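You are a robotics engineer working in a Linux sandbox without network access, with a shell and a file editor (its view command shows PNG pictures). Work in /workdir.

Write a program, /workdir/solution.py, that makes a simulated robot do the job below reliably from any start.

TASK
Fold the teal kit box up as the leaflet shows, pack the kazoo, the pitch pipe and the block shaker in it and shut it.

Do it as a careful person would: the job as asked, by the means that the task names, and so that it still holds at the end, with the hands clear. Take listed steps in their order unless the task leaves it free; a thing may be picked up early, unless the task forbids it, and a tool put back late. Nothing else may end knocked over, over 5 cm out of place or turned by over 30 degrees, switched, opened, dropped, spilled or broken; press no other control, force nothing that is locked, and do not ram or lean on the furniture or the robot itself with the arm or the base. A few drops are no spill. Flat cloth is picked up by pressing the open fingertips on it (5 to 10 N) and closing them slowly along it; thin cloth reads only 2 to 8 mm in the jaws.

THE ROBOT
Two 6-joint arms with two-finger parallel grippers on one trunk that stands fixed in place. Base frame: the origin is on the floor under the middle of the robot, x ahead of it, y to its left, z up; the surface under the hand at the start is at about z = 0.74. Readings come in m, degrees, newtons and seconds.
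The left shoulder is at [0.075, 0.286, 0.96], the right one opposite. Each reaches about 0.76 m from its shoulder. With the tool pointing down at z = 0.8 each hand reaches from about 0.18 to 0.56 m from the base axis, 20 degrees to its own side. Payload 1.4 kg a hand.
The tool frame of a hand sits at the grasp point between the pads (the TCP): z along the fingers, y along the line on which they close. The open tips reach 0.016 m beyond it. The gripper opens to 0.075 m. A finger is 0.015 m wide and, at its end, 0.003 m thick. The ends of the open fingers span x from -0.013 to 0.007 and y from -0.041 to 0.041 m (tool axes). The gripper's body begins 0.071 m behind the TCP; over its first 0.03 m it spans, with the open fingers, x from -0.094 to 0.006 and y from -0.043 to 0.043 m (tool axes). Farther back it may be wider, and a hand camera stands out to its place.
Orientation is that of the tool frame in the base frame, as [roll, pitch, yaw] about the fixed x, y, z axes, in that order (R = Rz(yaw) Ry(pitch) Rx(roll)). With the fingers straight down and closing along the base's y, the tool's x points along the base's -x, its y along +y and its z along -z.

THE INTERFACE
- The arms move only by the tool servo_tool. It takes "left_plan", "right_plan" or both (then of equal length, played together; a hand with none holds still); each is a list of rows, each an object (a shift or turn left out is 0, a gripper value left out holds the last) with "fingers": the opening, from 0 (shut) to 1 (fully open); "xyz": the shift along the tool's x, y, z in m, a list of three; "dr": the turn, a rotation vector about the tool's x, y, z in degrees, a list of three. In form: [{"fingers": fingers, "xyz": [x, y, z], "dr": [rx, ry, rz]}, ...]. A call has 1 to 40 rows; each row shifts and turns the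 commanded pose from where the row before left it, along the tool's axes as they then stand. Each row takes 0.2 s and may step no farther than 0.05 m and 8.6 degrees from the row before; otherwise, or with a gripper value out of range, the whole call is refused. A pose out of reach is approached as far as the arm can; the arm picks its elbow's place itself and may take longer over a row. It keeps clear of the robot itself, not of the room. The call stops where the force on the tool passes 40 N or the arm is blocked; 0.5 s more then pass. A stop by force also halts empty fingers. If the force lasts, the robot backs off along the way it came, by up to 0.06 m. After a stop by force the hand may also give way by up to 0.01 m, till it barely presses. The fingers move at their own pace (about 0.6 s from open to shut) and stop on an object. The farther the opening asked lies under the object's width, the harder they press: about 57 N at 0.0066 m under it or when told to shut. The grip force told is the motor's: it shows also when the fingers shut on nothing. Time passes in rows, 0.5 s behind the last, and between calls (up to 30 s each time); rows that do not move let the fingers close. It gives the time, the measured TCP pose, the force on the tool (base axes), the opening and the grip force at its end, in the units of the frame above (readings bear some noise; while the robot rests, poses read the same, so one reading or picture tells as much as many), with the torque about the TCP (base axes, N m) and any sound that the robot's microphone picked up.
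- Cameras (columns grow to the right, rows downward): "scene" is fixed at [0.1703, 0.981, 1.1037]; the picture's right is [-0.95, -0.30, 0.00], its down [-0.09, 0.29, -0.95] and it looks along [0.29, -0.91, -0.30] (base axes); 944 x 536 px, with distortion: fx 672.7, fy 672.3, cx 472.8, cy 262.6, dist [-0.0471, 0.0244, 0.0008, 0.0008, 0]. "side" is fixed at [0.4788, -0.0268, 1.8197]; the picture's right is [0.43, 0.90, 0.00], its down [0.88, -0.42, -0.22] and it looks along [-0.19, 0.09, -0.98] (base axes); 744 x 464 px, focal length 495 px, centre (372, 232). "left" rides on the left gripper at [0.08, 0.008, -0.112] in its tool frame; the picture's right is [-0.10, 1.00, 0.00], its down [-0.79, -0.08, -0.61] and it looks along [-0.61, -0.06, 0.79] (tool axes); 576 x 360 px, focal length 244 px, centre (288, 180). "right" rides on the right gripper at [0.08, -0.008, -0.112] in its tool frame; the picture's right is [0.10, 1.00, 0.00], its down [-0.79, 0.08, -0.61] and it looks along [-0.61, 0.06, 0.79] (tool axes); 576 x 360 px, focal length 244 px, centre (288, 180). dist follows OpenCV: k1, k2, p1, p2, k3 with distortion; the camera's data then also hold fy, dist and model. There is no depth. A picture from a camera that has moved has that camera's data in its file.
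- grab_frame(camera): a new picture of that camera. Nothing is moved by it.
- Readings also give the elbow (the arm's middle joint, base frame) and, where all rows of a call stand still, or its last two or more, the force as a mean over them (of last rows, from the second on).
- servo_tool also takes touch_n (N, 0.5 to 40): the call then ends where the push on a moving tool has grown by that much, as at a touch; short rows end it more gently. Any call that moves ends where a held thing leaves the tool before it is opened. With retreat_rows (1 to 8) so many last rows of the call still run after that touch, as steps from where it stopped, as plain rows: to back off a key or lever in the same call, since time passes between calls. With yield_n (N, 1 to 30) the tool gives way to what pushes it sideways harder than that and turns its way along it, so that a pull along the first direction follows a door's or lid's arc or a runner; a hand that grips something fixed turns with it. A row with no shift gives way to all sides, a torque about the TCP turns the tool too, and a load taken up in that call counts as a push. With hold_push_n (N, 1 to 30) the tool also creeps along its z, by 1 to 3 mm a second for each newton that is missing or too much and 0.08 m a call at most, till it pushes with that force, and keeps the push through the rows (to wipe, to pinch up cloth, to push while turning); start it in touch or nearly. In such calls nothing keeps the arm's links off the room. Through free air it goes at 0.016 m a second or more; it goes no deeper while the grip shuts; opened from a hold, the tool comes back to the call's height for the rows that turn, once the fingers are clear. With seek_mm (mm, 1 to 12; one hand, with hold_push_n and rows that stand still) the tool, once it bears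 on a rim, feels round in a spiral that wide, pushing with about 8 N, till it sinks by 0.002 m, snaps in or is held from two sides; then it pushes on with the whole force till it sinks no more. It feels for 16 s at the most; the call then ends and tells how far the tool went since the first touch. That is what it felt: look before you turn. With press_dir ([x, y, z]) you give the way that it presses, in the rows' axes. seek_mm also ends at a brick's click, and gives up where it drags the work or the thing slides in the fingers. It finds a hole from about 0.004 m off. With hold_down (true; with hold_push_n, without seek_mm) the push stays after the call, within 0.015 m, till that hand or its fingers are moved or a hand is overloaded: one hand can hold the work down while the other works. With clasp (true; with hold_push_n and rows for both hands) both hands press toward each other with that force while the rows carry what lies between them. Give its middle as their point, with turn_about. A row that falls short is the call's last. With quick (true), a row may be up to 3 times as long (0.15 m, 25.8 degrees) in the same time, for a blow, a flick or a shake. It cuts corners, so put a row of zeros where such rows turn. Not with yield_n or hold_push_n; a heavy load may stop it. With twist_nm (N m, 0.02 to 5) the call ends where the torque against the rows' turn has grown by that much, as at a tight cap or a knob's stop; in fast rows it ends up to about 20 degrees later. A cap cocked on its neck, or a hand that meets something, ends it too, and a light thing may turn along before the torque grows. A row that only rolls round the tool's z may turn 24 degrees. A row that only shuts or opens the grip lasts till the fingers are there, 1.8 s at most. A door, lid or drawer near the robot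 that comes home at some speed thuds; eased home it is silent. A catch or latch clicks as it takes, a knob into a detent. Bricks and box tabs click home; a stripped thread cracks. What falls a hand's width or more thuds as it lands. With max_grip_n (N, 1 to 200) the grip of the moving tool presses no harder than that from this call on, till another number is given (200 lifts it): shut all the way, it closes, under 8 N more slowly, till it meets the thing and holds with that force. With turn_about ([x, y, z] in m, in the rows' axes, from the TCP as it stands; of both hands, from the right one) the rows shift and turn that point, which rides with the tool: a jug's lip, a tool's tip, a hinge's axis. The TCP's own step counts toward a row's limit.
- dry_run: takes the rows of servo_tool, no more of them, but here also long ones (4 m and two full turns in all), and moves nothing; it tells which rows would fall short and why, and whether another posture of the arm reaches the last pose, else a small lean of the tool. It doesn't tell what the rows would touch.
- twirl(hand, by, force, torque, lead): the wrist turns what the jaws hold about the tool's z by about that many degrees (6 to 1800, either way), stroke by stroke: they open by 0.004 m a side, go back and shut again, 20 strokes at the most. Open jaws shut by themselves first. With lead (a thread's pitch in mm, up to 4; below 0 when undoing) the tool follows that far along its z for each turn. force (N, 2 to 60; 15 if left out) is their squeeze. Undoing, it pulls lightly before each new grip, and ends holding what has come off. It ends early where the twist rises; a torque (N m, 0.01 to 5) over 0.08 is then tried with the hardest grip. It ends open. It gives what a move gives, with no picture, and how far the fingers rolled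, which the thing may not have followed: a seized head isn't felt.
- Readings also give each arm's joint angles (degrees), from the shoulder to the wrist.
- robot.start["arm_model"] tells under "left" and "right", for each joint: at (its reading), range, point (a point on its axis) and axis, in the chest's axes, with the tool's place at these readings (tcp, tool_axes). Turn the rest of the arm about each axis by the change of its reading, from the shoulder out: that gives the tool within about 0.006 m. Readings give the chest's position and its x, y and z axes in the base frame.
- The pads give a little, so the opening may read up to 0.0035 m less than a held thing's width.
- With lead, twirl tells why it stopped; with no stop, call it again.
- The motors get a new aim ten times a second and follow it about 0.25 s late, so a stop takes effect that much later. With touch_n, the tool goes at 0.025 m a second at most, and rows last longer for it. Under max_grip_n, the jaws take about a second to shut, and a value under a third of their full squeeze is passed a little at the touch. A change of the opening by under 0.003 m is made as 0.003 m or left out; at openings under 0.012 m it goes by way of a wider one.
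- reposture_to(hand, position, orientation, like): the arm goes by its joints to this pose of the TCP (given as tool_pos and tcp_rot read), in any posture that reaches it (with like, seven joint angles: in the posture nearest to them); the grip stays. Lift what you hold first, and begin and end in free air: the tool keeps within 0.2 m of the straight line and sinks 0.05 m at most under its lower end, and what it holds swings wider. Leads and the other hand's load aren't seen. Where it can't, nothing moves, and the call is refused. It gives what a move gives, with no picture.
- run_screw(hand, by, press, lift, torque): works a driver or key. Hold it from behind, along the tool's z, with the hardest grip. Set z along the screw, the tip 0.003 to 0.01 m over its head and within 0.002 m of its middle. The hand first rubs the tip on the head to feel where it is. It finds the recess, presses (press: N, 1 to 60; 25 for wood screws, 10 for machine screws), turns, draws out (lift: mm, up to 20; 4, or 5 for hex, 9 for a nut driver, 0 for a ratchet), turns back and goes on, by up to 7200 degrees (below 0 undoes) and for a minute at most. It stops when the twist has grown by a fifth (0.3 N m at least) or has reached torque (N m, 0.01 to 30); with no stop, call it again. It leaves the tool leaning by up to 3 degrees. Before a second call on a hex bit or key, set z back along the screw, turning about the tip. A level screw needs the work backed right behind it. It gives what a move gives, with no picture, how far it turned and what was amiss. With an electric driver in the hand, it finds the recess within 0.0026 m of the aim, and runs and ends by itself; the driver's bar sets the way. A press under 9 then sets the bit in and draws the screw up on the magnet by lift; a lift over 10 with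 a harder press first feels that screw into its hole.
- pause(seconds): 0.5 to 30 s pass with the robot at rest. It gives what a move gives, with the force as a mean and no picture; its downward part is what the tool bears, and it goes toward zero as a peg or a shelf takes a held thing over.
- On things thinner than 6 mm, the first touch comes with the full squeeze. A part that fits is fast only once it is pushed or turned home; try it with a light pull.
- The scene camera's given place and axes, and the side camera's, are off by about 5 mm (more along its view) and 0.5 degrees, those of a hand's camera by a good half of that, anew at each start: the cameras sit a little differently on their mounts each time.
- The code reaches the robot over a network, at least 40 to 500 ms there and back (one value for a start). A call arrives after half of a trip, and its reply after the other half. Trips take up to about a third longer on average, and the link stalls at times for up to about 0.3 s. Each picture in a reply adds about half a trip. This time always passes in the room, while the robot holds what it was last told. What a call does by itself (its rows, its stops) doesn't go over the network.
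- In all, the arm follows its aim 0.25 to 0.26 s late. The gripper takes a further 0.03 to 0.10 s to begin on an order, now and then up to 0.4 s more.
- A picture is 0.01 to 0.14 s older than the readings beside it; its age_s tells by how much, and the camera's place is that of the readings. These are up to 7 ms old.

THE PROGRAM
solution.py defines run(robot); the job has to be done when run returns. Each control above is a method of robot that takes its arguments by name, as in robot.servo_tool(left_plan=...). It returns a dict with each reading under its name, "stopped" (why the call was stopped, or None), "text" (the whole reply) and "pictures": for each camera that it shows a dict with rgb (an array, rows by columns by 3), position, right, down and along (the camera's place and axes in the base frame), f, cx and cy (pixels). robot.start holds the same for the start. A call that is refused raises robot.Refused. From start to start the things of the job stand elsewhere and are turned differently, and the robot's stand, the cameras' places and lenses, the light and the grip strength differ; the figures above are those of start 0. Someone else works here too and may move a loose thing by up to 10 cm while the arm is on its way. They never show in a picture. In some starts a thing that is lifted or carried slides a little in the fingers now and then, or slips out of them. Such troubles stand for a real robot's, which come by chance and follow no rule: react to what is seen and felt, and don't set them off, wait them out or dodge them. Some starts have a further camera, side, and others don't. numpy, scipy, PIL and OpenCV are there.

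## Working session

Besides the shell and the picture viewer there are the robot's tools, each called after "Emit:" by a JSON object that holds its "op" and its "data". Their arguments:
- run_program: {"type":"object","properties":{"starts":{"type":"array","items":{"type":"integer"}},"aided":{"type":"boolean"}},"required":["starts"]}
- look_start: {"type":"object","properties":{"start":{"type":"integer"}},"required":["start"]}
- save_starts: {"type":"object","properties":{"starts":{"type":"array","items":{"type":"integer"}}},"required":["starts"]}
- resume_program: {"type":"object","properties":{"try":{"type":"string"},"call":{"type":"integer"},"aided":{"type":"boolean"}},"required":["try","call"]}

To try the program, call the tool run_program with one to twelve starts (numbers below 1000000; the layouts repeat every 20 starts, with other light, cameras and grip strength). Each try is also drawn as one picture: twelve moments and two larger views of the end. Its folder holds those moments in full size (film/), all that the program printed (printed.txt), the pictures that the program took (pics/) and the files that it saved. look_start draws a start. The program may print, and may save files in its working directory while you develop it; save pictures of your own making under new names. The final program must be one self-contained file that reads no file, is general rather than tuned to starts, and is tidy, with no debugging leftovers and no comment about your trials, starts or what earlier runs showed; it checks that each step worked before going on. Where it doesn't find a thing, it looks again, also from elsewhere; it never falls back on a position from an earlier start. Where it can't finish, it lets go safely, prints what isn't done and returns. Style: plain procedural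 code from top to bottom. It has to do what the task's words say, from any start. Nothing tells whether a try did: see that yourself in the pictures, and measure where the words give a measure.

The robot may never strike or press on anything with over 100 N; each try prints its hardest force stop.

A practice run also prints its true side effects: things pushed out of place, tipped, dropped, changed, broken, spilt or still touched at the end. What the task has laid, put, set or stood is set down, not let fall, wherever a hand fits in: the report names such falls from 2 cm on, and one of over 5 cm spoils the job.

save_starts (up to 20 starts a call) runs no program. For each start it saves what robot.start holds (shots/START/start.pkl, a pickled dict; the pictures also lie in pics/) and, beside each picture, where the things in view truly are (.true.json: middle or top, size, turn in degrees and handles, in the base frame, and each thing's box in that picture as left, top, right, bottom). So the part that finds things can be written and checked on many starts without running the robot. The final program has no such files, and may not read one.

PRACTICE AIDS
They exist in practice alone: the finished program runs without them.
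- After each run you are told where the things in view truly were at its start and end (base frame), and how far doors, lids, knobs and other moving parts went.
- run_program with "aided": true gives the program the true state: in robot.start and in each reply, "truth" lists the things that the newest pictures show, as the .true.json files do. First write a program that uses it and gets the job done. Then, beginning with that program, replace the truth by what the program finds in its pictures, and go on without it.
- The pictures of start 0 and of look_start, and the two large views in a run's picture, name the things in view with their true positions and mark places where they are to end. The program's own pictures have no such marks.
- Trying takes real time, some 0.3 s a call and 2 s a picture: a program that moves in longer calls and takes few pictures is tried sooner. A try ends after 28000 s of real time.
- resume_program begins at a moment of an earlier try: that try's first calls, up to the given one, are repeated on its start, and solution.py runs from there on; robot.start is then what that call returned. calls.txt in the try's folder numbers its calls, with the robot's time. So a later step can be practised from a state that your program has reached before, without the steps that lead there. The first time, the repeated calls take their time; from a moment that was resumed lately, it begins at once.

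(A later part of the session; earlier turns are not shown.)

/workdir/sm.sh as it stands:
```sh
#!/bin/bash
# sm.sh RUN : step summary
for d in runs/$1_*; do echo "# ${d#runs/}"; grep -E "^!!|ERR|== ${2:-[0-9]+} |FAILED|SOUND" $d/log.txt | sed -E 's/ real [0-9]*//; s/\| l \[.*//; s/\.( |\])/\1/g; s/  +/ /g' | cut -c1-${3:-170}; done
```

```bash
cd /workdir && ./sm.sh 104 12 200; sed -n '/== 10/,$p' runs/104_start61/log.txt | cut -c1-260 | head -80
```

```text
# 104_start60
 SOUND heard: click, click
[644 1699s] == 12 shut | nFE90 nS89 FW89 WT81 IW98 nBE89 BW87 fFE90 fS89 nW88 fBE89 L92 fW93 LF87 | box [374 47 -3]
!! The box is folded, packed and shut.
# 104_start61
 SOUND heard: click, click
!! Trying to pack the instruments: there is no room to set the kazoo aside.
[583 1514s] FAILED | BW38 nBE87 nS89 fBE88 fS90 IW99 nW91 fW94 WT80 FW90 nFE90 fFE90 LF54 | box [370 46 -3] 
!! Trying to pack the instruments: there is no room to set the kazoo aside.
[601 1541s] FAILED | BW38 nBE87 nS89 fBE88 fS90 IW99 nW91 fW94 WT80 FW90 nFE90 fFE90 LF54 | box [370 46 -3] 
!! Trying to pack the instruments: there is no room to set the kazoo aside.
[619 1568s] FAILED | BW38 nBE87 nS89 fBE88 fS90 IW99 nW91 fW94 WT80 FW90 nFE90 fFE90 LF54 | box [370 46 -3] 
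!! Trying to pack the instruments: there is no room to set the kazoo aside.
[637 1595s] FAILED | BW38 nBE87 nS89 fBE88 fS90 IW99 nW91 fW94 WT80 FW90 nFE90 fFE90 LF54 | box [370 46 -3] 
!! Not done: pack the instruments; shut the lid.
# 104_start63
 SOUND heard: click, click
[722 1871s] == 12 shut | fS90 FW89 BW87 nS89 WT80 IW98 fFE90 fBE89 nFE90 nBE89 L92 nW93 fW93 LF87 | box [371 49 -4]
!! The box is folded, packed and shut.
# 104_start64
 SOUND heard: click, click
[651 1752s] == 12 shut | nBE89 nS89 BW87 nW94 nFE90 L92 FW89 fBE89 fS90 WT81 fW91 fFE90 LF87 IW98 | box [375 53 -1]
!! The box is folded, packed and shut.
# 104_start66
 SOUND heard: click, click
[680 1914s] == 12 shut | nS89 nBE89 nFE90 BW87 nW92 FW89 WT80 IW99 L92 fS89 fBE89 fW91 LF87 fFE90 | box [376 47 -4]
!! The box is folded, packed and shut.
# 104_start67
 SOUND heard: click, click
!! Trying to pack the instruments: the block shaker is out of reach.
[571 1503s] FAILED | FW89 fS89 WT80 nS89 fFE90 BW38 IW99 nFE90 fBE86 nBE85 nW93 fW89 LF54 | box [377 43 -3] 
!! Trying to pack the instruments: the block shaker is not to be found.
[597 1558s] FAILED | FW89 fS89 WT80 nS89 fFE90 BW38 IW99 nFE90 fBE86 nBE85 nW93 fW89 LF54 | box [377 43 -3] 
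!! Trying to pack the instruments: the block shaker is not to be found.
[624 1607s] FAILED | FW89 fS89 WT80 nS89 fFE90 BW38 IW99 nFE90 fBE86 nBE85 nW93 fW89 LF54 | box [377 43 -3] 
[717 1854s] == 12 shut | FW89 fS89 WT80 nS89 fFE90 BW87 IW99 nFE90 fBE89 nBE89 L92 nW92 fW89 LF87 | box [375 45 -3]
!! The box is folded, packed and shut.
# 104_start69
 SOUND heard: click, click
[702 2027s] == 12 shut | nBE89 nS89 nFE90 IW98 BW87 WT81 nW93 FW89 L92 fBE89 fFE90 fS89 fW90 LF87 | box [373 49 -3]
!! The box is folded, packed and shut.
# 104_start71
 SOUND heard: click, click
!! Trying to shut the lid: the lid does not stay shut.
[812 2183s] FAILED | nS89 FW89 nFE90 WT81 IW98 fS89 BW84 fFE90 nBE89 fBE90 L52 nW91 fW89 LF43 | box [376 123 -2] 
[870 2362s] == 12 shut | nS89 FW89 nFE90 WT81 IW98 fS89 BW87 fFE90 nBE89 fBE89 L92 nW91 fW89 LF87 | box [376 124 -2]
!! The box is folded, packed and shut.
# 104_start73
 SOUND heard: click, click
[622 1738s] == 12 shut | nFE90 nS89 FW90 WT80 IW99 nBE90 BW87 fFE90 fS90 fBE89 nW89 L92 fW94 LF87 | box [375 46 -3]
!! The box is folded, packed and shut.
# 104_start74
 SOUND heard: click, click
[671 1867s] == 12 shut | nS89 nFE90 FW90 nBE90 WT80 BW87 IW99 fS90 fFE90 fBE89 nW92 L92 fW90 LF87 | box [374 47 -3]
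!! The box is folded, packed and shut.
# 104_start77
 SOUND heard: click, click
[737 1942s] == 12 shut | FW89 nFE90 nS89 WT81 IW98 fFE90 fS89 BW87 nBE89 fBE89 L92 nW90 fW93 LF87 | box [374 65 -4]
!! The box is folded, packed and shut.
# 104_start79
 SOUND heard: click, click
[642 1721s] == 12 shut | nS89 nFE90 nBE89 FW89 WT80 IW99 BW87 nW92 fS90 fFE90 L92 fBE89 fW94 LF87 | box [373 46 -2]
!! The box is folded, packed and shut.
[573 1497s real 1628] == 10 raise_back_wall | BW38 nBE87 nS89 fBE88 fS90 IW99 nW91 fW94 WT80 FW90 nFE90 fFE90 LF54 | box [370.  46.  -3.]
   resume 10 at 574
  577 fit r ok 84/130 d[ 1. -1.  0.]  box [370.  49.  -3.] err [-0.  3.  0.]
  583 spot kazoo n1 [ 221. -320.  288.] true [ 223. -314.  107.   13.    0.]
!! Trying to pack the instruments: there is no room to set the kazoo aside.
[583 1514s real 1642] FAILED | BW38 nBE87 nS89 fBE88 fS90 IW99 nW91 fW94 WT80 FW90 nFE90 fFE90 LF54 | box [370.  46.  -3.] | l [-68.6 369.9 241.1] g0.0 | r [-106.1 -409.5   71.3] g74.5
  595 fit r ok 77/128 d[ 1. -1.  0.]  box [370.  50.  -3.] err [-0.  4.  0.]
  601 spot kazoo n1 [ 220.5 -320.5  288. ] true [ 223. -314.  107.   13.    0.]
!! Trying to pack the instruments: there is no room to set the kazoo aside.
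[601 1541s real 1662] FAILED | BW38 nBE87 nS89 fBE88 fS90 IW99 nW91 fW94 WT80 FW90 nFE90 fFE90 LF54 | box [370.  46.  -3.] | l [-70.3 367.5 241. ] g0.0 | r [-103.4 -408.7   73.4] g74.5
  613 fit r ok 74/128 d[-0. -0.  0.]  box [370.  50.  -3.] err [-0.  4.  0.]
  619 spot kazoo n1 [ 220. -321.  288.] true [ 223. -314.  107.   13.    0.]
!! Trying to pack the instruments: there is no room to set the kazoo aside.
[619 1568s real 1682] FAILED | BW38 nBE87 nS89 fBE88 fS90 IW99 nW91 fW94 WT80 FW90 nFE90 fFE90 LF54 | box [370.  46.  -3.] | l [-69.7 367.3 241. ] g0.0 | r [-104.1 -408.1   72.9] g74.5
  631 fit r ok 85/130 d[-0.  0.  0.]  box [370.  49.  -3.] err [-0.  3.  0.]
  637 spot kazoo n1 [ 221. -320.  288.] true [ 223. -314.  107.   13.    0.]
!! Trying to pack the instruments: there is no room to set the kazoo aside.
[637 1595s real 1701] FAILED | BW38 nBE87 nS89 fBE88 fS90 IW99 nW91 fW94 WT80 FW90 nFE90 fFE90 LF54 | box [370.  46.  -3.] | l [-69.9 367.5 241. ] g0.0 | r [-105.2 -407.5   71.6] g74.8
!! Not done: pack the instruments; shut the lid.
```

```bash
cd /workdir && wc src/* && cat src/e_pack.py
```

```text
  410  2442 18050 src/a_core.py
  346  2340 17380 src/b_vis.py
  196  1400 10118 src/c_find.py
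  419  2810 20098 src/d_fold.py
  297  1923 13646 src/e_pack.py
   72   345  2930 src/f_main.py
  129  1097  9043 src/z_dev.py
 1869 12357 91265 total


# ---------------------------------------------------------------- packing and shutting

SEATS = {'kazoo': (-40, 2), 'pitch pipe': (24, -40), 'block shaker': (22, 31)}   # in the box, lengthwise along its y
CARRY = 62           # mm by which a carried instrument is lifted
# Angles of the back wall, the lid and its flap at which they come to rest, from wide open to shut.
LID_STATES = [(38, 0, 50), (45, 22, 50), (48, 52, 50), (68, 54, 50), (84, 56, 50), (85, 68, 50), (88, 82, 70), (88, 92, 88)]
SLANT = turn([0, -20, 0])   # of the carrying hand, which keeps its broad fingers clear of the box's back


def grip_on(name, place):
    """Place and orientation of the right hand's fingertips round an instrument, and the hand's yaw."""
    p = np.array([*place[:2], floor_under(place) + 3]) * MM + TABLE_Z * UP
    radial = np.degrees(np.arctan2(*outward('right', p)[1::-1]))
    off = (place[2] - radial + 90) % 180 - 90
    offs = (0, -radial) if name == 'pitch pipe' else (off, off - 180 * np.sign(off))
    leans = sorted(product((0, 8, -8, 16, -16, 24, -24), range(-30, 56, 5)), key=lambda lean: 3 * abs(lean[0]) + abs(lean[1]))
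    for (side, back), off in product(leans, offs):
        R = aim(radial + off) @ SLANT @ turn([0, back, 0]) @ turn([side, 0, 0])
        if all(reaches('right', p + shift * MM, R) for shift in (0, CARRY * UP, -45 * R[:, 2])):
            return p + abs(R[2, 1]) * (ITEMS[name][1] / 2 + 10) * MM * UP, R, radial + off
    raise Failed(f'the {name} is out of reach')


def awkward(R, yaw):
    """Whether a grip is far from the slant that suits the box."""
    side, back, _ = turn_of((aim(yaw) @ SLANT).T @ R)
    return abs(side) > 4 or not -12 < back < 7


def floor_under(place):
    """Height (mm) of what an instrument at this place lies on: the box's floor, or the table."""
    origin, axes = box_frame()
    return CARD if (abs((place[:2] - origin[:2] / MM) @ axes[:2, :2]) < 83).all() else 0


def hover_over(name):
    """Bring the right hand over an instrument, measure from there where it lies now, and tell the grip on it.

    The view is turned only so far along the table, which glares in that direction.
    """
    for attempt, limit in enumerate((35, 35, 0, 70, 35, 0)):
        if S['items'].get(name) is None:
            survey([name], max(2, attempt + 1))
        place, S['items'][name] = S['items'][name], None
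        if place is None:
            break
        p, R, yaw = grip_on(name, place)
        view = turn([0, 0, np.clip(yaw, -limit - 20, limit) - yaw]) @ R
        above = p - 0.08 * view[:, 2]
        travel('right', (above, leant('right', [above], view), 75, NO_PUSH))
        S['items'][name] = seen = spot_item(name, [grab('right')], place[:2], 150, 1.5)
        if seen is not None:
            shift = np.r_[(seen - place)[:2], 0]
            turned = 0 if name == 'pitch pipe' else (seen[2] - place[2] + 90) % 180 - 90
            if np.linalg.norm(shift) < 15 and abs(turned) < 12:
                return p + shift * MM, turn([0, 0, turned]) @ R, yaw + turned
    raise Failed(f'the {name} is not to be found')


def take(name, p, R):
    """Pick up the instrument under the right hand with this grip; tell the fingertips' height (mm) over its base."""
    width = ITEMS[name][1]
    wide = min(75, width + 24)
    travel('right', (p + CARRY * MM * UP, R, None, NO_PUSH))
    move(step=15, grip=200, right=[(p - back * MM * R[:, 2], R, wide, NO_PUSH) for back in (45, 32)])
    settle('right')
    move(step=6, right=[(p, R, wide, NO_PUSH)])
    if abs(close_on('right', 18) - width) > 7:
        raise Failed(f'the fingers missed the {name}')
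    S['source'] = p, R
    move(step=10, right=[(p + CARRY * MM * UP, R, None, NO_PUSH)])
    return (p[2] - TABLE_Z) / MM - floor_under(p / MM)


def set_down(p, R):
    """Carry what the right hand holds to a place, lower it till it stands, and let go."""
    held = gap_of('right')
    over = np.r_[p[:2], S['hand']['right']['goal'][0][2]]
    move(step=18, right=[(over, R, None, NO_PUSH)])
    settle('right')
    if gap_of('right') < held - 8:
        raise Failed('an instrument slipped from the fingers')
    move(step=8, right=[(p + 0.008 * UP, R, None, NO_PUSH)])
    move(step=3, rest=2, right=[(p - 0.0005 * UP, R, None, NO_PUSH)])
    S['source'] = None
    move(step=12, grip=200, right=[(p, R, held + 12, NO_PUSH)] * 3 + [(p - 0.04 * R[:, 2], R, None, NO_PUSH)])
    lift('right', 90)


def set_aside(name):
    """Move an instrument to a bare spot of the table that is in easy reach and out of the blank's way."""
    others = [place[:2] for other, place in S['items'].items() if other != name and place is not None]
    spots = [spot for spot in S['bare spots'] if all(np.linalg.norm(spot - other) > 95 for other in others)]
    if not spots:
        raise Failed(f'there is no room to set the {name} aside')
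    p, R, yaw = hover_over(name)
    p = np.r_[spots[0], take(name, p, R)] * MM + TABLE_Z * UP
    turns = sorted(range(-90, 91, 15), key=lambda degrees: abs(yaw + degrees - 10))
    for degrees in turns:
        if all(reaches('right', p + z * UP, turn([0, 0, degrees]) @ R) for z in (0, CARRY * MM)):
            set_down(p, turn([0, 0, degrees]) @ R)
            S['items'][name] = np.r_[spots[0], yaw + degrees]
            return
    raise Failed(f'the {name} cannot be set aside')


def spine_of(name):
    """Points (mm) along an instrument's middle, up to half its width from its ends, where it was last seen."""
    (length, width, _), place = ITEMS[name], S['items'][name]
    return place[:2] + np.outer([-1, 0, 1], turn([0, 0, place[2]])[:2, 0]) * (length - width) / 2


def in_the_way(name):
    """Whether the blank would come near an instrument as it slides to where it is folded."""
    first = S['est'][BOX]
    for share in np.linspace(0.2, 1, 9):
        x, y, yaw = first + share * (np.array([min(WORK_X, S['room'] - 152), FRONT_Y, 0]) - first)
        rim = RIM[:, :2] @ turn([0, 0, yaw])[:2, :2].T + (x, y)
        if np.linalg.norm(rim[:, None] - spine_of(name), axis=2).min() < ITEMS[name][1] / 2 + 32 * share:
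            return True
    return False


def make_room():
    """Set aside the instruments that lie in the way of the folding."""
    for name in sorted(ITEMS, key=lambda name: S['items'][name][0] if S['items'].get(name) is not None else 0):
        if S['items'].get(name) is not None and in_the_way(name):
            set_aside(name)
    park('right')


def lies_in_box(name):
    origin, axes = box_frame()
    spine = (spine_of(name) - origin[:2] / MM) @ axes[:2, :2]
    return (abs(spine - [0, 9]) < np.array([79, 86]) - ITEMS[name][1] / 2).all()


def look_into_box():
    """Measure the box's place from the right hand, and tell which instruments lie on its floor."""
    picture = look('right', at((0, -45, 105), aim(90, (8, 0))))
    places = {name: spot_item(name, [picture], S['est'][BOX][:2], 130, 1.5) for name in ITEMS}
    seen = {name: place for name, place in places.items() if place is not None and floor_under(place)}
    S['items'].update(seen)
    return [name for name in seen if lies_in_box(name)]


def pack():
    """Set the instruments down in the box, one after the other, till all three are seen in it."""
    park('left')
    for _ in range(7):
        packed = look_into_box()
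        for name in (name for name in SEATS if name not in packed):
            p, R, yaw = hover_over(name)
            if not lies_in_box(name):
                break
        else:
            return
        if awkward(R, yaw):
            set_aside(name)
            p, R, yaw = hover_over(name)
        height = take(name, p, R)
        half_turned, R = (turn([0, 0, share * (90 - yaw)]) @ R for share in (0.5, 1))
        before = at((SEATS[name][0], -120, CARRY + height), R)
        move(step=18, right=[((S['hand']['right']['goal'][0] + before[0]) / 2, half_turned, None, NO_PUSH), before])
        measure_box(grab('right'))
        p, R, *_ = at((*SEATS[name], CARD + height), R)
        set_down(p, R)
        S['items'][name] = np.r_[p[:2] / MM, S['est'][BOX][2] + 90]
    raise Failed(f'the {name} does not come to lie in the box')


def behind_lid(wall, lid, up, lean, clear=0):
    """The left hand's shut fingers against the lid's outside, so far up from its crease."""
    return at(on_panel('lid', (0, 131.6 + up, -3.5 - clear), {'back wall': wall, 'lid': lid}), aim(0, (lean, 0)), 0)


def astride_hinge(lid, gap=72, lean=None, push=(0, 0)):
    """The left hand with one finger on the lid and the other behind the upright back wall."""
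    front = on_panel('lid', (0, 197 + (lid - 60) / 5, -1), {'back wall': 90, 'lid': lid})
    R = aim(0, (lid - 97 if lean is None else lean, 0))
    return at(front + R[:, 1] * (gap / 2 + 1.5), R, gap, (0, *push))


def before_flap(y, z, push=0):
    """The right hand's shut fingers, with the corner that faces the box at this place."""
    return at((0, y - 2.5, z - 1.5), aim(0, (30, 0)), 0, (0, push, 0))


def bring_lid_over():
    """Sweep the back wall upright and the lid two thirds down from behind, and keep them so with the left hand."""
    wall, lid = angle('back wall'), angle('lid')
    if lid < 20:
        park('right')
        box_may_have_moved(6, 1)
        look_over_box()
        park('left')
    look('right', at((-10, -135, 110), aim(25, (25, 0))))
    if wall + lid < 135:
        hold_front_wall()
    S['loose'] = 'back wall'
    beyond = np.array([S['est'][BOX][0], LID_Y + 310, 190]) * MM + TABLE_Z * UP
    travel('left', (beyond, leant('left', [beyond], aim(0, (-25, 0))), 0, NO_PUSH))
    sweep = [(55, 5, 115, -48), (62, 10, 105, -45), (62, 12, 55, -45), (75, 22, 55, -40), (91, 35, 55, -35)]
    sweep, up = (sweep, 120) if lid < 20 else ([(85, min(lid, 50), 25, -40)], 25)
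    move(step=15, left=[behind_lid(wall, lid, up, -45, 70), behind_lid(wall, lid, up, -50, 15)])
    move(step=6, left=[behind_lid(wall, lid, up, -50)] + [behind_lid(max(wall, b), *rest) for b, *rest in sweep]
         + [behind_lid(91, 50, 62, -30), behind_lid(91, 62, 62, -26)])
    move(step=2.5, left=[astride_hinge(60, gap, -24) for gap in np.linspace(4, 75, 16)])
    move(step=3, angle=2, left=[astride_hinge(60, 75)])
    if holds('right'):
        move(step=8, right=[at(xyz, aim(0, (40, 0)), 0) for xyz in ((0, -81, 48), (0, -95, 58), (0, -135, 90))])
    insist('left', [astride_hinge(66, push=(-1, -0.5))], step=2)
    S['angles'].update({'back wall': 90, 'lid': 65, 'lid flap': FLAP_REST})


def press_lid(z, push):
    """Bring the right hand's fingertips down to this height over the lid's front edge; tell how high they stop."""
    def pose(height, newtons=0):
        return at((0, -73, height), aim(0, (3, 0)), 14, (0, 0, -newtons))

    move(step=8, right=[pose(110)])
    insist('right', [pose(z), pose(z, push)], step=3, rest=1)
    return tip_in_box('right')[2]


def tuck_flap_in(z):
    """Lead the flap into the box with a fingertip, which clings to its face, and press the lid down to this height.

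    The fingertip comes down along the lid's arc, bends the flap square and lowers it; while the flap's
    edge still stands on the front wall, it pushes the flap further in.
    """
    def on_flap(lid):
        return before_flap(*on_panel('lid flap', (0, 315, -1.5), {**S['angles'], 'lid': lid})[1:])

    way_out = [before_flap(-90, 57), before_flap(-125, 60), before_flap(-125, 110)]
    move(step=12, right=[before_flap(-135, 150), on_flap(48)])
    settle('right')
    move(step=5, right=[on_flap(lid) for lid in (54, 60, 65, 70)])
    move(step=2.5, rest=1, right=[before_flap(-66, 76, 2)], left=[astride_hinge(70, push=(-2, 0))])
    for y in (-65, -60, -55):
        move(step=3, rest=1, right=[before_flap(y, 54, 2)])
        insist('left', [astride_hinge(84, push=(-1.5, -1))], step=2, angle=2)
        move(step=5, right=way_out)
        if press_lid(z, 3) < 68:
            wait(8)
            break
        lift('right', 110)
        insist('left', [astride_hinge(76, push=(-2.5, 0))], step=2, angle=2)
        move(step=8, right=way_out[::-1])
    lift('right', 120)
    insist('left', [astride_hinge(84, 75)], step=5)
    lift('left', 130)
    park('left')
    wait(8)
    S['angles'].update({'back wall': 88, 'lid': 92, 'lid flap': 88})


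def lid_opening():
    """Tell by how many degrees the lid stands open.

    The right hand looks from the front, clear of a lid that has sprung up. A lid that is down is
    then measured from behind, where its front edge shows against the table.
    """
    S['loose'] = 'back wall'
    box_may_have_moved(8, 2)
    picture = look('right', at((0, -135, 150), aim(85, (30, 0))))
    S['angles'].update(best_cover(picture, *camera_in_box(picture), ['back wall', 'lid', 'lid flap'], LID_STATES))
    if angle('lid') > 75:
        S['loose'] = None
        park('right')
        look('left', at((0, 150, 150), aim(-85, (-40, 0))), 'lid')
        park('left')
    return 180 - angle('back wall', 'lid')


def shut():
    """Shut the lid, and see that it stays shut.

    The lid is pressed flush only once it holds by itself, for that would flatten a flap that has stayed outside.
    """
    opening = lid_opening() if S['loose'] else 180 - angle('back wall')
    for z in (55, 55, 52, 48):
        if opening > 8:
            bring_lid_over()
            tuck_flap_in(z)
            opening = lid_opening()
        if opening <= 8:
            travel('right', before_flap(-125, 130))
            press_lid(48, 7)
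            wait(10)
            lift('right', 120)
            opening = lid_opening()
            if opening < 3.5:
                return
    raise Failed('the lid does not stay shut')
```

```bash
cd /workdir && cat src/c_find.py src/f_main.py; sed -n '1,/== 2/p' runs/104_start61/log.txt | cut -c1-240
```

```text
# ---------------------------------------------------------------- finding things

# Length and width of each instrument, and the heights between which its colour shows, in mm.
ITEMS = {'pitch pipe': (52, 52, (16, 18)), 'kazoo': (108, 22, (0, 13)), 'block shaker': (70, 34, (0, 30))}
SHAPES = {**ITEMS, 'kazoo cap': (21, 21, (16, 24))}


def from_above(picture, layer, centre, half, step, height):
    """A picture's layer redrawn on a level plane (mm), rows along x and columns along y; 0 where it isn't seen."""
    ticks = np.arange(-half, half + 1, step)
    x, y = np.meshgrid(centre[0] + ticks, centre[1] + ticks, indexing='ij')
    points = np.stack([x, y, np.full(x.shape, height)], -1) * MM + TABLE_Z * UP
    p, R = camera_pose(picture)
    pixels = project(picture, p, R, points).astype(np.float32)
    return cv2.remap(layer * picture['usable'], pixels, None, cv2.INTER_LINEAR) * ((points - p) @ R[:, 2] > 0.03)


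def match_shape(pictures, layers, outlines, yaws, centre, half, step, height):
    """Score (1 at best), x, y and yaw at which a flat shape covers the layers' evidence and its surroundings don't."""
    total = sum(from_above(picture, layer, centre, half, step, height) for picture, layer in zip(pictures, layers))
    seen = sum(from_above(picture, 1, centre, half, step, height) for picture in pictures)
    evidence = (total / np.maximum(seen, 1)).astype(np.float32)
    size = max(np.linalg.norm(outline, axis=1).max() for outline in outlines)
    band = int(np.ceil((8 + size / 20) / step))
    radius = int(size / step) + band + 2
    best = (-1, 0, 0, 0)
    for yaw in yaws:
        shape = np.zeros((2 * radius + 1, 2 * radius + 1), np.float32)
        for outline in outlines:
            corners = (outline @ turn([0, 0, yaw])[:2, :2].T)[:, ::-1] / step + radius
            cv2.fillPoly(shape, [np.round(corners * 16).astype(np.int32)], 1, shift=4)
        ring = cv2.dilate(shape, cv2.getStructuringElement(cv2.MORPH_ELLIPSE, (2 * band + 1, 2 * band + 1))) - shape
        inside, around = (cv2.filter2D(evidence, -1, part / part.sum(), borderType=cv2.BORDER_CONSTANT) for part in (shape, ring))
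        scores = np.minimum(inside, -around) / 2 + (inside - around) / 4
        row, column = np.unravel_index(scores.argmax(), scores.shape)
        best = max(best, (scores.max(), centre[0] - half + row * step, centre[1] - half + column * step, yaw))
    return best


def find_box(pictures):
    """Search the whole table for the box's outline; put the estimate there, and tell if it was found."""
    outlines = [on_panel(name, np.c_[panel[3], np.zeros(len(panel[3]))])[:, :2] for name, panel in PANELS.items()]
    score, *place = match_shape(pictures, [picture['teal'] for picture in pictures], outlines,
                                range(-60, 61, 3), (400, 100), 600, 5, CARD)
    if score > 0.3:
        S['est'][BOX] = place
        box_may_have_moved(15, 4)
    return score > 0.3


def measure_box(picture, creases=()):
    """Fit the box near where it last stood, or else wherever the picture shows it; tell if that worked."""
    box_may_have_moved(3, 1)
    known = S['est'].copy(), S['cov'].copy()
    if fit_box(picture, creases) or (find_box([picture]) and fit_box(picture, creases)):
        return True
    S['est'], S['cov'] = known
    return False


def look(hand, waypoint, *creases):
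    """Look at the box from a waypoint, or failing that from places near it; measure its place and these creases."""
    side = 1 if hand == 'left' else -1
    for shift in ((0, 0, 0), (-10, 25, 50), (-20, -25, 100), (-30, 60, 20)):
        p = waypoint[0] + np.array(shift) * [1, side, 1] * MM
        try:
            travel(hand, (p, leant(hand, [p], waypoint[1]), 75, NO_PUSH))
        except Failed:
            continue
        picture = grab(hand)
        if S['mounted'].count(hand) < 2 and learn_mount(picture):
            S['mounted'].append(hand)
        if measure_box(picture, creases):
            return picture
    raise Failed('the box does not look as it should')


def look_over_box():
    look('left', at((-10, 70, 140), aim(0)))


def hues(picture):
    """Logarithms of red over green and of green over blue, and the latter's value for the table's wood."""
    logs = np.log(cv2.GaussianBlur(picture['rgb'].astype(np.float32), (0, 0), 0.8) + 8)
    red, yellow = logs[..., 0] - logs[..., 1], logs[..., 1] - logs[..., 2]
    wood = (red > 0.03) & (red < 0.45) & (yellow > 0.18) & (yellow < 0.7)
    return red, yellow, np.median(yellow[wood]) if wood.any() else 0.35


def item_evidence(picture, name):
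    """From -1 to 1, how far each pixel has the colour of this instrument."""
    red, yellow, wood = hues(picture)
    cap = cv2.morphologyEx((red - 0.55) / 0.1, cv2.MORPH_CLOSE, np.ones((21, 21)))
    if name == 'pitch pipe':
        margin = np.min([(0.6 * wood - yellow) / 0.06, (0.25 - abs(red)) / 0.08, (picture['green'] - 22) / 8], 0)
    elif name == 'block shaker':
        least = np.where(cv2.blur(picture['teal'], (151, 151)) > -0.2, 0.22, 0.6 * wood + 0.13)   # amid teal, or on wood
        margin = np.min([red - least, red - 0.75 * yellow - 0.04, yellow - 0.03, 1.3 - red], 0) / 0.06
    elif name == 'kazoo':
        around = cv2.medianBlur(np.clip(100 * yellow, 0, 255).astype(np.uint8), 61) / 100
        pale = np.minimum((yellow - around - 0.18) / 0.08, np.maximum((yellow - wood - 0.2) / 0.15, 0))   # under glare
        body = np.min([np.maximum((yellow - 0.9) / 0.2, pale), (0.6 - red) / 0.1, (red + 0.2) / 0.1], 0)
        margin = np.maximum(body, np.minimum(cap, 0))
    else:
        margin = cap
    return np.clip(margin, -1, 1).astype(np.float32)


def footprint(name):
    """An instrument's outline, lengthwise along x."""
    circle = [(np.cos(a), np.sin(a)) for a in np.linspace(0, 2 * np.pi, 24)]
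    corners = {'kazoo': [(1, 1), (0, 1), (-1, 0.4), (-1, -0.4), (0, -1), (1, -1)],
               'block shaker': [(1, 1), (-1, 1), (-1, -1), (1, -1)]}
    return np.array(corners.get(name, circle)) * SHAPES[name][:2] / 2


def shadow(name, picture, xy, yaw):
    """The outline, about its middle, of the piece of table that an instrument at this place hides from a camera."""
    eye = camera_pose(picture)[0] / MM - [*xy, TABLE_Z / MM]
    outline = footprint(name) @ turn([0, 0, yaw])[:2, :2].T
    points = [eye[:2] + (outline - eye[:2]) * eye[2] / (eye[2] - height) for height in SHAPES[name][2]]
    return cv2.convexHull(np.concatenate(points).astype(np.float32))[:, 0]


def spot_item(name, pictures, centre, half, step):
    """x, y (mm) and yaw of an instrument within half of centre, or None.

    It is sought as a flat shape and then fitted as a solid. The kazoo's red cap tells its middle, and tells
    it from other yellow things where its shape is in doubt.
    """
    span = {'kazoo': 360, 'block shaker': 180}.get(name, 1)
    layers = [item_evidence(picture, name) for picture in pictures]
    rough, *xy, _ = match_shape(pictures, layers, [footprint(name)], range(0, span, 6), centre, half, step, np.mean(SHAPES[name][2]))
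    score, *place = max(match_shape([picture], [layer], [shadow(name, picture, xy, yaw)], [0], xy, 130, 1.5, 0)[:3] + (yaw,)
                        for picture, layer in zip(pictures, layers) for yaw in range(0, span, 3))
    if rough < 0.2 or max(rough, score) < 0.42 or np.linalg.norm(np.subtract(place[:2], xy)) > 45:
        return None
    if name == 'kazoo':
        cap = spot_item('kazoo cap', pictures, place[:2], 75, 1.5)
        if cap is not None:
            place[:2] = cap[:2]
        elif score < 0.5:
            return None
    return np.array(place, float)


def look_down_on(hand, xy, yaw, height):
    """A picture that has a place of the table (mm) in the clear, above the fingers."""
    p = np.array([*xy, height]) * MM + TABLE_Z * UP
    p[0] = np.clip(p[0], 0.27, 0.5)
    travel(hand, (p, leant(hand, [p], aim(yaw)), 75, NO_PUSH))
    return grab(hand)


def survey(names, least=2):
    """Look over the table on the right from at least so many sides, till these instruments are found; tell the pictures."""
    pictures, around = [], (S['est'][BOX][0] + 20, min(S['est'][BOX][1] - 330, -170))
    for shift, yaw in (((-60, 0), 0), ((0, -30), 75), ((70, 0), 10), ((0, 40), -55), ((-70, 130), 45), ((-70, -130), -20)):
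        pictures.append(look_down_on('right', np.add(around, shift), yaw, 200))
        if len(pictures) >= least:
            S['items'].update({name: spot_item(name, pictures, (570, -130), 372, 3) for name in names})
            if all(S['items'][name] is not None for name in names):
                break
    return pictures


def bare_table(pictures, centre, half, step):
    """A map round a place (mm) of where any of the pictures shows the table's wood."""
    bare = 0
    for picture in pictures:
        red, yellow, wood = hues(picture)
        wooden = (yellow > 0.5 * wood) & (yellow < 0.85) & (red > 0) & (red < 0.75 * yellow + 0.04)
        bare = np.maximum(bare, from_above(picture, wooden.astype(np.float32), centre, half, step, 0))
    return bare


def bare_spots(pictures):
    """Places (mm) in easy reach of the right hand that have nothing near but instruments, the handiest first."""
    centre, half, step = np.array([410, -290]), 180, 5
    places = centre - half + step * np.moveaxis(np.indices((2 * half // step + 1,) * 2), 0, -1)
    bare = bare_table(pictures, centre, half, step)
    for name, place in S['items'].items():
        if place is not None:
            bare[np.linalg.norm(places - place[:2], axis=2) < ITEMS[name][0] / 2 + 25] = 1
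    roomy = (cv2.blur(bare, (23, 25)) > 0.93) & (abs(places - centre) <= [80, 100]).all(2)
    return sorted(places[roomy], key=lambda spot: np.linalg.norm(spot - [370, -210]))


def free_table_beyond(pictures):
    """How far from the robot (x, mm) the table is bare behind the blank, where the leaflet stands."""
    origin, axes = box_frame()
    blank = (origin / MM + RIM @ axes.T)[:, 0].max()
    free = bare_table(pictures, (blank, origin[1] / MM), 120, 2)[65:].mean(1) > 0.7
    return blank + 10 + 2 * np.argmin(np.r_[free, False])


# ---------------------------------------------------------------- the job

# Views from which each hand learns its arm's offsets: shift from the box's middle (mm), and orientation.
VIEWS = {'left': [((-20, 60, 170), aim(0)), ((0, 100, 110), aim(-70)), ((0, 20, 100), aim(55))],
         'right': [((-10, -70, 170), aim(30)), ((0, -90, 100), aim(90, (15, 0))), ((-20, -100, 100), aim(0, (10, 10)))]}


def get_bearings():
    """Find the blank, learn from it where the hands truly are, and find the instruments and the free table."""
    pictures = [grab(camera) for camera in S['robot'].start['pictures']]
    park('right')
    for xy in ((330, 250), (330, 20), (450, 150), None):
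        if find_box(pictures):
            break
        if xy is None:
            raise Failed('the box is not to be seen')
        pictures.append(look_down_on('left', xy, 0, 230))
    middle = np.array([np.clip(S['est'][BOX][0], 320, 420), S['est'][BOX][1], 0])
    for hand, views in VIEWS.items():
        pictures = [look(hand, ((middle + shift) * MM + TABLE_Z * UP, R)) for shift, R in views]
        if hand == 'left':
            S['room'] = free_table_beyond(pictures)
            park('left')
    S['bare spots'] = bare_spots(survey(list(ITEMS)))


def let_go():
    """Put back what the right hand carries, open both hands and take them out of the way."""
    for hand in reversed(HANDS):
        try:
            if hand == 'right' and S['source'] and gap_of(hand) > 10:
                set_down(*S['source'])
            lift(hand, 120, min(75, gap_of(hand) + 20) if gap_of(hand) > 0.5 else None)
            park(hand)
        except Failed as why:
            print(f'The {hand} hand is not clear: {why}.')
    S['source'] = None
    box_may_have_moved(8, 3)


STEPS = [('find the box and the instruments', get_bearings),
         ('make room for the folding', make_room),
         ('fold the sides up', raise_sides),
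         ('fold the front ears in', fold_front_ears),
         ('fold the back ears in', fold_back_ears),
         ('crease the inner wall', crease_inner_wall),
         ('fold the front wall up', raise_front_wall),
         ('lock the inner wall', lock_front_wall),
         ("fold the lid's wings and flap up", raise_wings_and_flap),
         ('square the back ears', square_back_ears),
         ('fold the back wall up', raise_back_wall),
         ('pack the instruments', pack),
         ('shut the lid', shut)]


def run(robot):
    begin(robot)
    for number, (what, step) in enumerate(STEPS):
        for attempt in range(4):
            S['again'] = attempt > 0
            try:
                step()
                break
            except Failed as why:
                print(f'Trying to {what}: {why}.')
                let_go()
        else:
            print('Not done: ' + '; '.join(what for what, _ in STEPS[number:]) + '.')
            return
    print('The box is folded, packed and shut.')
  8 fit l ok 187/229 d[-5. -1. -6.]  box [291. -74.   7.] err [-1.  4.  1.]
  11 fit l ok 224/229 d[-3. -0. -0.]  box [293. -73.   7.] err [1. 5. 1.]
  14 fit l ok 208/245 d[5. 4. 1.]  box [289. -76.   7.] err [-3.  2.  1.]
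  room 487 None
  18 fit r ok 242/253 d[-9.  2.  1.]  box [293. -74.   8.] err [1. 4. 2.]
  20 fit r ok 230/241 d[1. 0. 0.]  box [292. -77.   6.] err [-0.  1. -0.]
  23 fit r ok 215/246 d[-1.  1. -0.]  box [291. -78.   6.] err [-1.  0.  0.]
  29 spot pitch n2 [ 317.  -321.5    0. ] true [ 320. -317.   89.    9.    0.]
  29 spot kazoo n2 [ 220.  -322.5  288. ] true [ 223. -314.  107.   13.    0.]
  29 spot block n2 [ 425. -410.    9.] true [ 429. -406.    8.   15.    0.]
[29 44s real 42] == 0 get_bearings |  | box [292. -78.   6.]
   resume 0 at 29
[30 52s real 46] == 1 make_room |  | box [292. -78.   6.]
   resume 1 at 30
  33 fit l ok 173/213 d[ 1.  1. -0.]  box [291. -78.   6.] err [-1. -0.  0.]
  50 fit l ok 179/234 d[14. 17.  0.]  box [323.  78.   3.] err [-1.  2.  0.]
  69 fit l ok 171/220 d[3. 3. 0.]  box [333.  97.   1.] err [ 0.  0. -0.]
  77 fit l ok 129/149 d[ 2.  0. -0.]  box [332.  98.   1.] err [-1.  1. -0.]
     pinch fS i26 g74 F16 A0 | i25 g68 F21 A0 | i11 g44 F18 A42 bias 0
  86 fit l ok 138/146 d[ 5. -0. -0.] fS21/21(n59) box [329.  97.   1.] err [-1.  1. -1.]
     pinch fS i26 g74 F16 A21 | i25 g65 F16 A21 | i19 g46 F16 A76 bias 0
  95 fit l ok 140/147 d[ 1.  0. -0.] fS42/43(n62) box [328.  97.   1.] err [-2.  1. -1.]
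     pinch fS i32 g74 F16 A43 | i31 g56 F16 A52 | i34 g47 F24 A94 | i33 g34 F25 A112 | i34 g34 F26 A113 | i31 g20 F26 A132 bias 0
  107 fit l ok 120/135 d[ 1. -1. -0.] fS77/79(n47) box [328.  97.   2.] err [-2.  0. -0.]
  114 fit l ok 156/185 d[-2.  1.  0.]  box [330.  97.   2.] err [-0. -0. -0.]
  129 fit l ok 151/185 d[ 0. -0.  0.]  box [358. 100.  -0.] err [-0. -1. -0.]
  135 fit l ok 123/131 d[-1.  3.  1.]  box [358.  98.   0.] err [-0. -3.  0.]
     pinch nS i24 g75 F18 A0 | i22 g67 F25 A0 | i4 g42 F16 A41 bias 0
  146 fit l ok 115/124 d[-3. -3.  1.] nS20/18(n61) box [361. 101.  -0.] err [-0.  0.  1.]
     pinch nS i22 g75 F17 A18 | i22 g65 F21 A18 | i8 g43 F16 A67 | i1 g35 F20 A68 bias 0
  159 fit l ok 119/122 d[-2. -1.  0.] nS37/38(n63) box [362. 101.  -1.] err [-0.  0.  0.]
     pinch nS i28 g75 F16 A38 | i27 g62 F21 A39 | i28 g47 F18 A91 | i25 g29 F18 A114 | i25 g28 F18 A114 | i22 g14 F16 A134 bias 0
  174 fit l ok 103/115 d[-1.  0.  0.] nS80/80(n49) box [362. 101.  -1.] err [0. 0. 0.]
[177 408s real 429] == 2 raise_sides | nS80 fS79 | box [362. 101.  -1.]
```

```bash
cd /workdir && sed -n '1,/== 2/p' runs/104_start67/log.txt | cut -c1-240;  sed -n '/== 10/,/== 11/p' runs/104_start67/log.txt | cut -c1-240; ls runs/104_start67 runs/104_start67/c | head -120
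```

```text
  8 fit l ok 192/214 d[-14.  14.  -5.]  box [315. 119.   1.] err [ 4. -0.  4.]
  11 fit l ok 175/179 d[-2. -5.  0.]  box [313. 120.  -0.] err [2. 1. 3.]
  14 fit l ok 202/245 d[-1.  0.  0.]  box [314. 120.  -0.] err [3. 1. 3.]
  room 517 None
  18 fit r ok 246/258 d[-3. -6.  8.]  box [313. 124.  -0.] err [2. 5. 3.]
  20 fit r ok 128/159 d[1. 1. 1.]  box [313. 121.  -2.] err [2. 2. 1.]
  23 fit r ok 206/247 d[ 2.  2. -0.]  box [312. 120.  -3.] err [ 1.  1. -0.]
  28 spot pitch n2 [ 558.5 -201.5    0. ] true [ 553. -202.  152.    9.    0.]
  28 spot kazoo n2 [ 352.  -172.5  261. ] true [ 350. -164.   80.   13.    0.]
  28 spot block n2 [ 872.  -108.5   21. ] true [551. -72.  29.  15.   0.]
[28 47s real 44] == 0 get_bearings |  | box [311. 119.  -3.]
   resume 0 at 28
[29 55s real 48] == 1 make_room |  | box [311. 119.  -3.]
   resume 1 at 29
  32 fit l ok 183/221 d[ 2.  2. -1.]  box [310. 119.  -3.] err [-1. -0.  0.]
  48 fit l ok 188/215 d[ 0. -1. -0.]  box [360. 100.  -1.] err [-1. -2. -0.]
  53 fit l ok 132/144 d[1. 0. 2.]  box [360. 101.  -2.] err [-1. -1. -1.]
     pinch fS i27 g74 F16 A0 | i28 g71 F22 A0 | i26 g42 F26 A11 bias 0
  61 fit l ok 131/154 d[ 1.  0. -0.] fS1/11(n51) box [359. 100.  -1.] err [-1. -2. -0.]
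     pinch fS i27 g75 F17 A11 | i21 g63 F20 A13 | i11 g44 F20 A56 bias 0
  69 fit l ok 145/151 d[ 3. -3. -0.] fS31/30(n61) box [357. 102.  -1.] err [-0.  0. -1.]
     pinch fS i30 g75 F18 A30 | i29 g66 F15 A30 | i30 g46 F21 A91 | i28 g30 F22 A111 | i28 g30 F25 A112 | i26 g16 F22 A133 bias 0
  81 fit l ok 128/140 d[ 1.  0. -0.] fS78/79(n47) box [356. 102.  -1.] err [-1.  0. -1.]
  86 fit l ok 176/187 d[ 0.  1. -0.]  box [356. 102.  -0.] err [-1. -0. -0.]
  101 fit l ok 179/196 d[-1. -1. -0.]  box [365. 100.  -1.] err [-1. -1.  0.]
  107 fit l ok 134/136 d[-2.  1.  1.]  box [366. 100.  -1.] err [-0. -1.  0.]
     pinch nS i25 g75 F12 A0 | i21 g65 F21 A0 | i12 g43 F18 A6 bias 0
  121 fit l ok 131/134 d[-4. -3.  0.] nS4/6(n62) box [369. 102.  -1.] err [-0. -0. -0.]
     pinch nS i25 g75 F15 A6 | i23 g67 F23 A7 | i8 g44 F19 A10 bias 0
  132 fit l ok 121/131 d[-4. -2.  0.] nS3/10(n56) box [371. 103.  -2.] err [-1.  1.  0.]
     pinch nS i25 g75 F14 A10 | i20 g64 F24 A11 | i6 g41 F18 A18 bias 0
  142 fit l ok 128/131 d[-4. -1.  0.] nS20/18(n62) box [374. 103.  -3.] err [0. 1. 0.]
     pinch nS i25 g75 F14 A18 | i23 g66 F18 A18 | i14 g47 F16 A68 bias 0
  152 fit l ok 130/133 d[-0.  0.  0.] nS37/37(n63) box [374. 103.  -3.] err [0. 1. 0.]
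     pinch nS i30 g75 F14 A37 | i28 g59 F17 A43 | i29 g48 F18 A89 | i24 g28 F18 A113 | i25 g28 F19 A114 | i23 g16 F16 A129 bias 0
  166 fit l ok 123/129 d[-0. -0.  0.] nS77/77(n58) box [374. 103.  -3.] err [0. 1. 0.]
[169 415s real 436] == 2 raise_sides | fS79 nS77 | box [374. 102.  -3.]
[527 1426s real 1584] == 10 raise_back_wall | FW89 fS89 WT80 nS89 fFE90 BW38 IW99 nFE90 fBE86 nBE85 nW93 fW89 LF54 | box [377.  43.  -3.]
   resume 10 at 528
  531 fit r ok 75/126 d[ 3. -2. -0.]  box [376.  45.  -3.] err [-1.  2. -0.]
  534 spot kazoo n1 [ 353.  -168.5  261. ] true [ 350. -164.   80.   13.    0.]
  542 fit r ok 64/110 d[-1. -1. -1.]  box [376.  46.  -3.] err [-1.  3. -0.]
  550 fit r ok 79/132 d[ 0.  3. -1.]  box [377.  44.  -4.] err [ 0.  1. -1.]
  550 spot kazoo n1 [338.1  51.2 264. ] true [340.  53.  88.  16.   0.]
  552 spot pitch n1 [ 554.5 -204.     0. ] true [ 553. -202.  152.    9.    0.]
  561 fit r BAD 32/74 d[ 2. -3. -0.]  box [377.  44.  -4.] err [ 0.  1. -1.]
  571 fit r ok 77/127 d[ 1. -1. -0.]  box [376.  45.  -4.] err [-1.  2. -1.]
  571 spot pitch n1 [400.9   2.4   0. ] true [401.  -2.  47.  12.   0.]
  571 spot kazoo n1 [336.9  50.9 267. ] true [340.  53.  88.  16.   0.]
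!! Trying to pack the instruments: the block shaker is out of reach.
[571 1503s real 1649] FAILED | FW89 fS89 WT80 nS89 fFE90 BW38 IW99 nFE90 fBE86 nBE85 nW93 fW89 LF54 | box [377.  43.  -3.] | l [-79.  370.5 242.2] g0.0 | r [  1.6 -45.8 105.6] g74.9
  582 fit r ok 78/131 d[ 0. -1. -0.]  box [376.  46.  -4.] err [-1.  3. -1.]
  582 spot pitch n1 [400.6   3.1   0. ] true [401.  -2.  47.  12.   0.]
  582 spot kazoo n1 [336.6  53.1 264. ] true [340.  53.  88.  16.   0.]
  587 spot block n2 None true [551. -72.  29.  15.   0.]
  589 spot block n3 None true [551. -72.  29.  15.   0.]
  591 spot block n4 None true [551. -72.  29.  15.   0.]
  594 spot block n5 None true [551. -72.  29.  15.   0.]
  597 spot block n6 None true [551. -72.  29.  15.   0.]
!! Trying to pack the instruments: the block shaker is not to be found.
[597 1558s real 1695] FAILED | FW89 fS89 WT80 nS89 fFE90 BW38 IW99 nFE90 fBE86 nBE85 nW93 fW89 LF54 | box [377.  43.  -3.] | l [-79.3 369.2 241.3] g0.0 | r [ -20.2 -462.   200.4] g74.5
  609 fit r ok 82/131 d[-0.  0. -0.]  box [375.  45.  -3.] err [-2.  2. -0.]
  609 spot pitch n1 [400.5   3.    0. ] true [401.  -2.  47.  12.   0.]
  609 spot kazoo n1 [336.5  51.5 264. ] true [340.  53.  88.  16.   0.]
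  614 spot block n2 None true [551. -72.  29.  15.   0.]
  616 spot block n3 None true [551. -72.  29.  15.   0.]
  618 spot block n4 None true [551. -72.  29.  15.   0.]
  621 spot block n5 None true [551. -72.  29.  15.   0.]
  624 spot block n6 None true [551. -72.  29.  15.   0.]
!! Trying to pack the instruments: the block shaker is not to be found.
[624 1607s real 1736] FAILED | FW89 fS89 WT80 nS89 fFE90 BW38 IW99 nFE90 fBE86 nBE85 nW93 fW89 LF54 | box [377.  43.  -3.] | l [-78.7 369.5 241.3] g0.0 | r [ -21.9 -463.   200.9] g74.9
  636 fit r ok 81/130 d[ 0. -0. -0.]  box [375.  46.  -3.] err [-2.  3. -0.]
  636 spot pitch n1 [398.6   1.7   0. ] true [401.  -2.  47.  12.   0.]
  636 spot kazoo n1 [336.1  51.7 264. ] true [340.  53.  88.  16.   0.]
  641 spot block n2 None true [551. -72.  29.  15.   0.]
  643 spot block n3 [555.5 -75.5  33. ] true [551. -72.  29.  15.   0.]
  645 spot block n1 [554.5 -66.   27. ] true [551. -72.  29.  15.   0.]
  654 fit r ok 48/90 d[-0. -1. -0.]  box [375.  47.  -3.] err [-2.  4. -0.]
  663 fit r ok 78/127 d[ 0.  2. -0.]  box [376.  45.  -4.] err [-1.  2. -1.]
  663 spot pitch n1 [400.7   2.7   0. ] true [401.  -2.  47.  12.   0.]
  663 spot kazoo n1 [336.7  52.7 264. ] true [340.  53.  88.  16.   0.]
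  663 spot block n1 [400.7  76.2  90. ] true [402.  66.  87.  18.   0.]
[663 1671s real 1786] == 11 pack | FW89 fS89 WT80 nS89 fFE90 BW38 IW99 nFE90 fBE86 nBE85 nW93 fW89 LF54 | box [377.  43.  -3.]
runs/104_start67:
c
calls.txt
film
film.png
log.txt
pics
printed.txt
solution.py
st_0.pkl
st_1.pkl
st_10.pkl
st_11.pkl
st_12.pkl
st_2.pkl
st_3.pkl
st_4.pkl
st_5.pkl
st_6.pkl
st_7.pkl
st_8.pkl
st_9.pkl
trace.txt
v

runs/104_start67/c:
fit_008_1.pkl
fit_011_2.pkl
fit_014_3.pkl
fit_018_5.pkl
fit_020_6.pkl
fit_023_7.pkl
fit_032_11.pkl
fit_048_12.pkl
fit_053_13.pkl
fit_061_14.pkl
fit_069_15.pkl
fit_081_16.pkl
fit_086_17.pkl
fit_101_18.pkl
fit_107_19.pkl
fit_121_20.pkl
fit_132_21.pkl
fit_142_22.pkl
fit_152_23.pkl
fit_166_24.pkl
fit_171_25.pkl
fit_194_26.pkl
fit_199_27.pkl
fit_222_28.pkl
fit_232_29.pkl
fit_234_30.pkl
fit_249_31.pkl
fit_251_32.pkl
fit_259_33.pkl
fit_261_34.pkl
fit_263_35.pkl
fit_272_36.pkl
fit_284_37.pkl
fit_286_38.pkl
fit_300_39.pkl
fit_309_40.pkl
fit_320_41.pkl
fit_353_42.pkl
fit_358_43.pkl
fit_366_44.pkl
fit_374_45.pkl
fit_382_46.pkl
fit_394_47.pkl
fit_399_48.pkl
fit_413_49.pkl
fit_421_50.pkl
fit_429_51.pkl
fit_440_52.pkl
fit_449_53.pkl
fit_459_54.pkl
fit_471_55.pkl
fit_476_56.pkl
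fit_481_57.pkl
fit_489_58.pkl
fit_499_59.pkl
fit_505_60.pkl
fit_508_61.pkl
fit_525_62.pkl
fit_531_63.pkl
fit_542_68.pkl
fit_550_69.pkl
fit_561_74.pkl
fit_571_75.pkl
fit_582_79.pkl
fit_609_88.pkl
fit_636_97.pkl
fit_654_104.pkl
fit_663_105.pkl
fit_667_109.pkl
fit_670_110.pkl
fit_700_111.pkl
fit_703_112.pkl
fit_713_113.pkl
fit_716_114.pkl
free_014_4.pkl
spot_028_10.pkl
spot_028_8.pkl
spot_028_9.pkl
spot_531_64.pkl
spot_531_65.pkl
spot_531_66.pkl
spot_534_67.pkl
spot_550_70.pkl
spot_550_71.pkl
spot_550_72.pkl
spot_552_73.pkl
spot_571_76.pkl
spot_571_77.pkl
spot_571_78.pkl
spot_582_80.pkl
spot_582_81.pkl
spot_582_82.pkl
spot_587_83.pkl
spot_589_84.pkl
```

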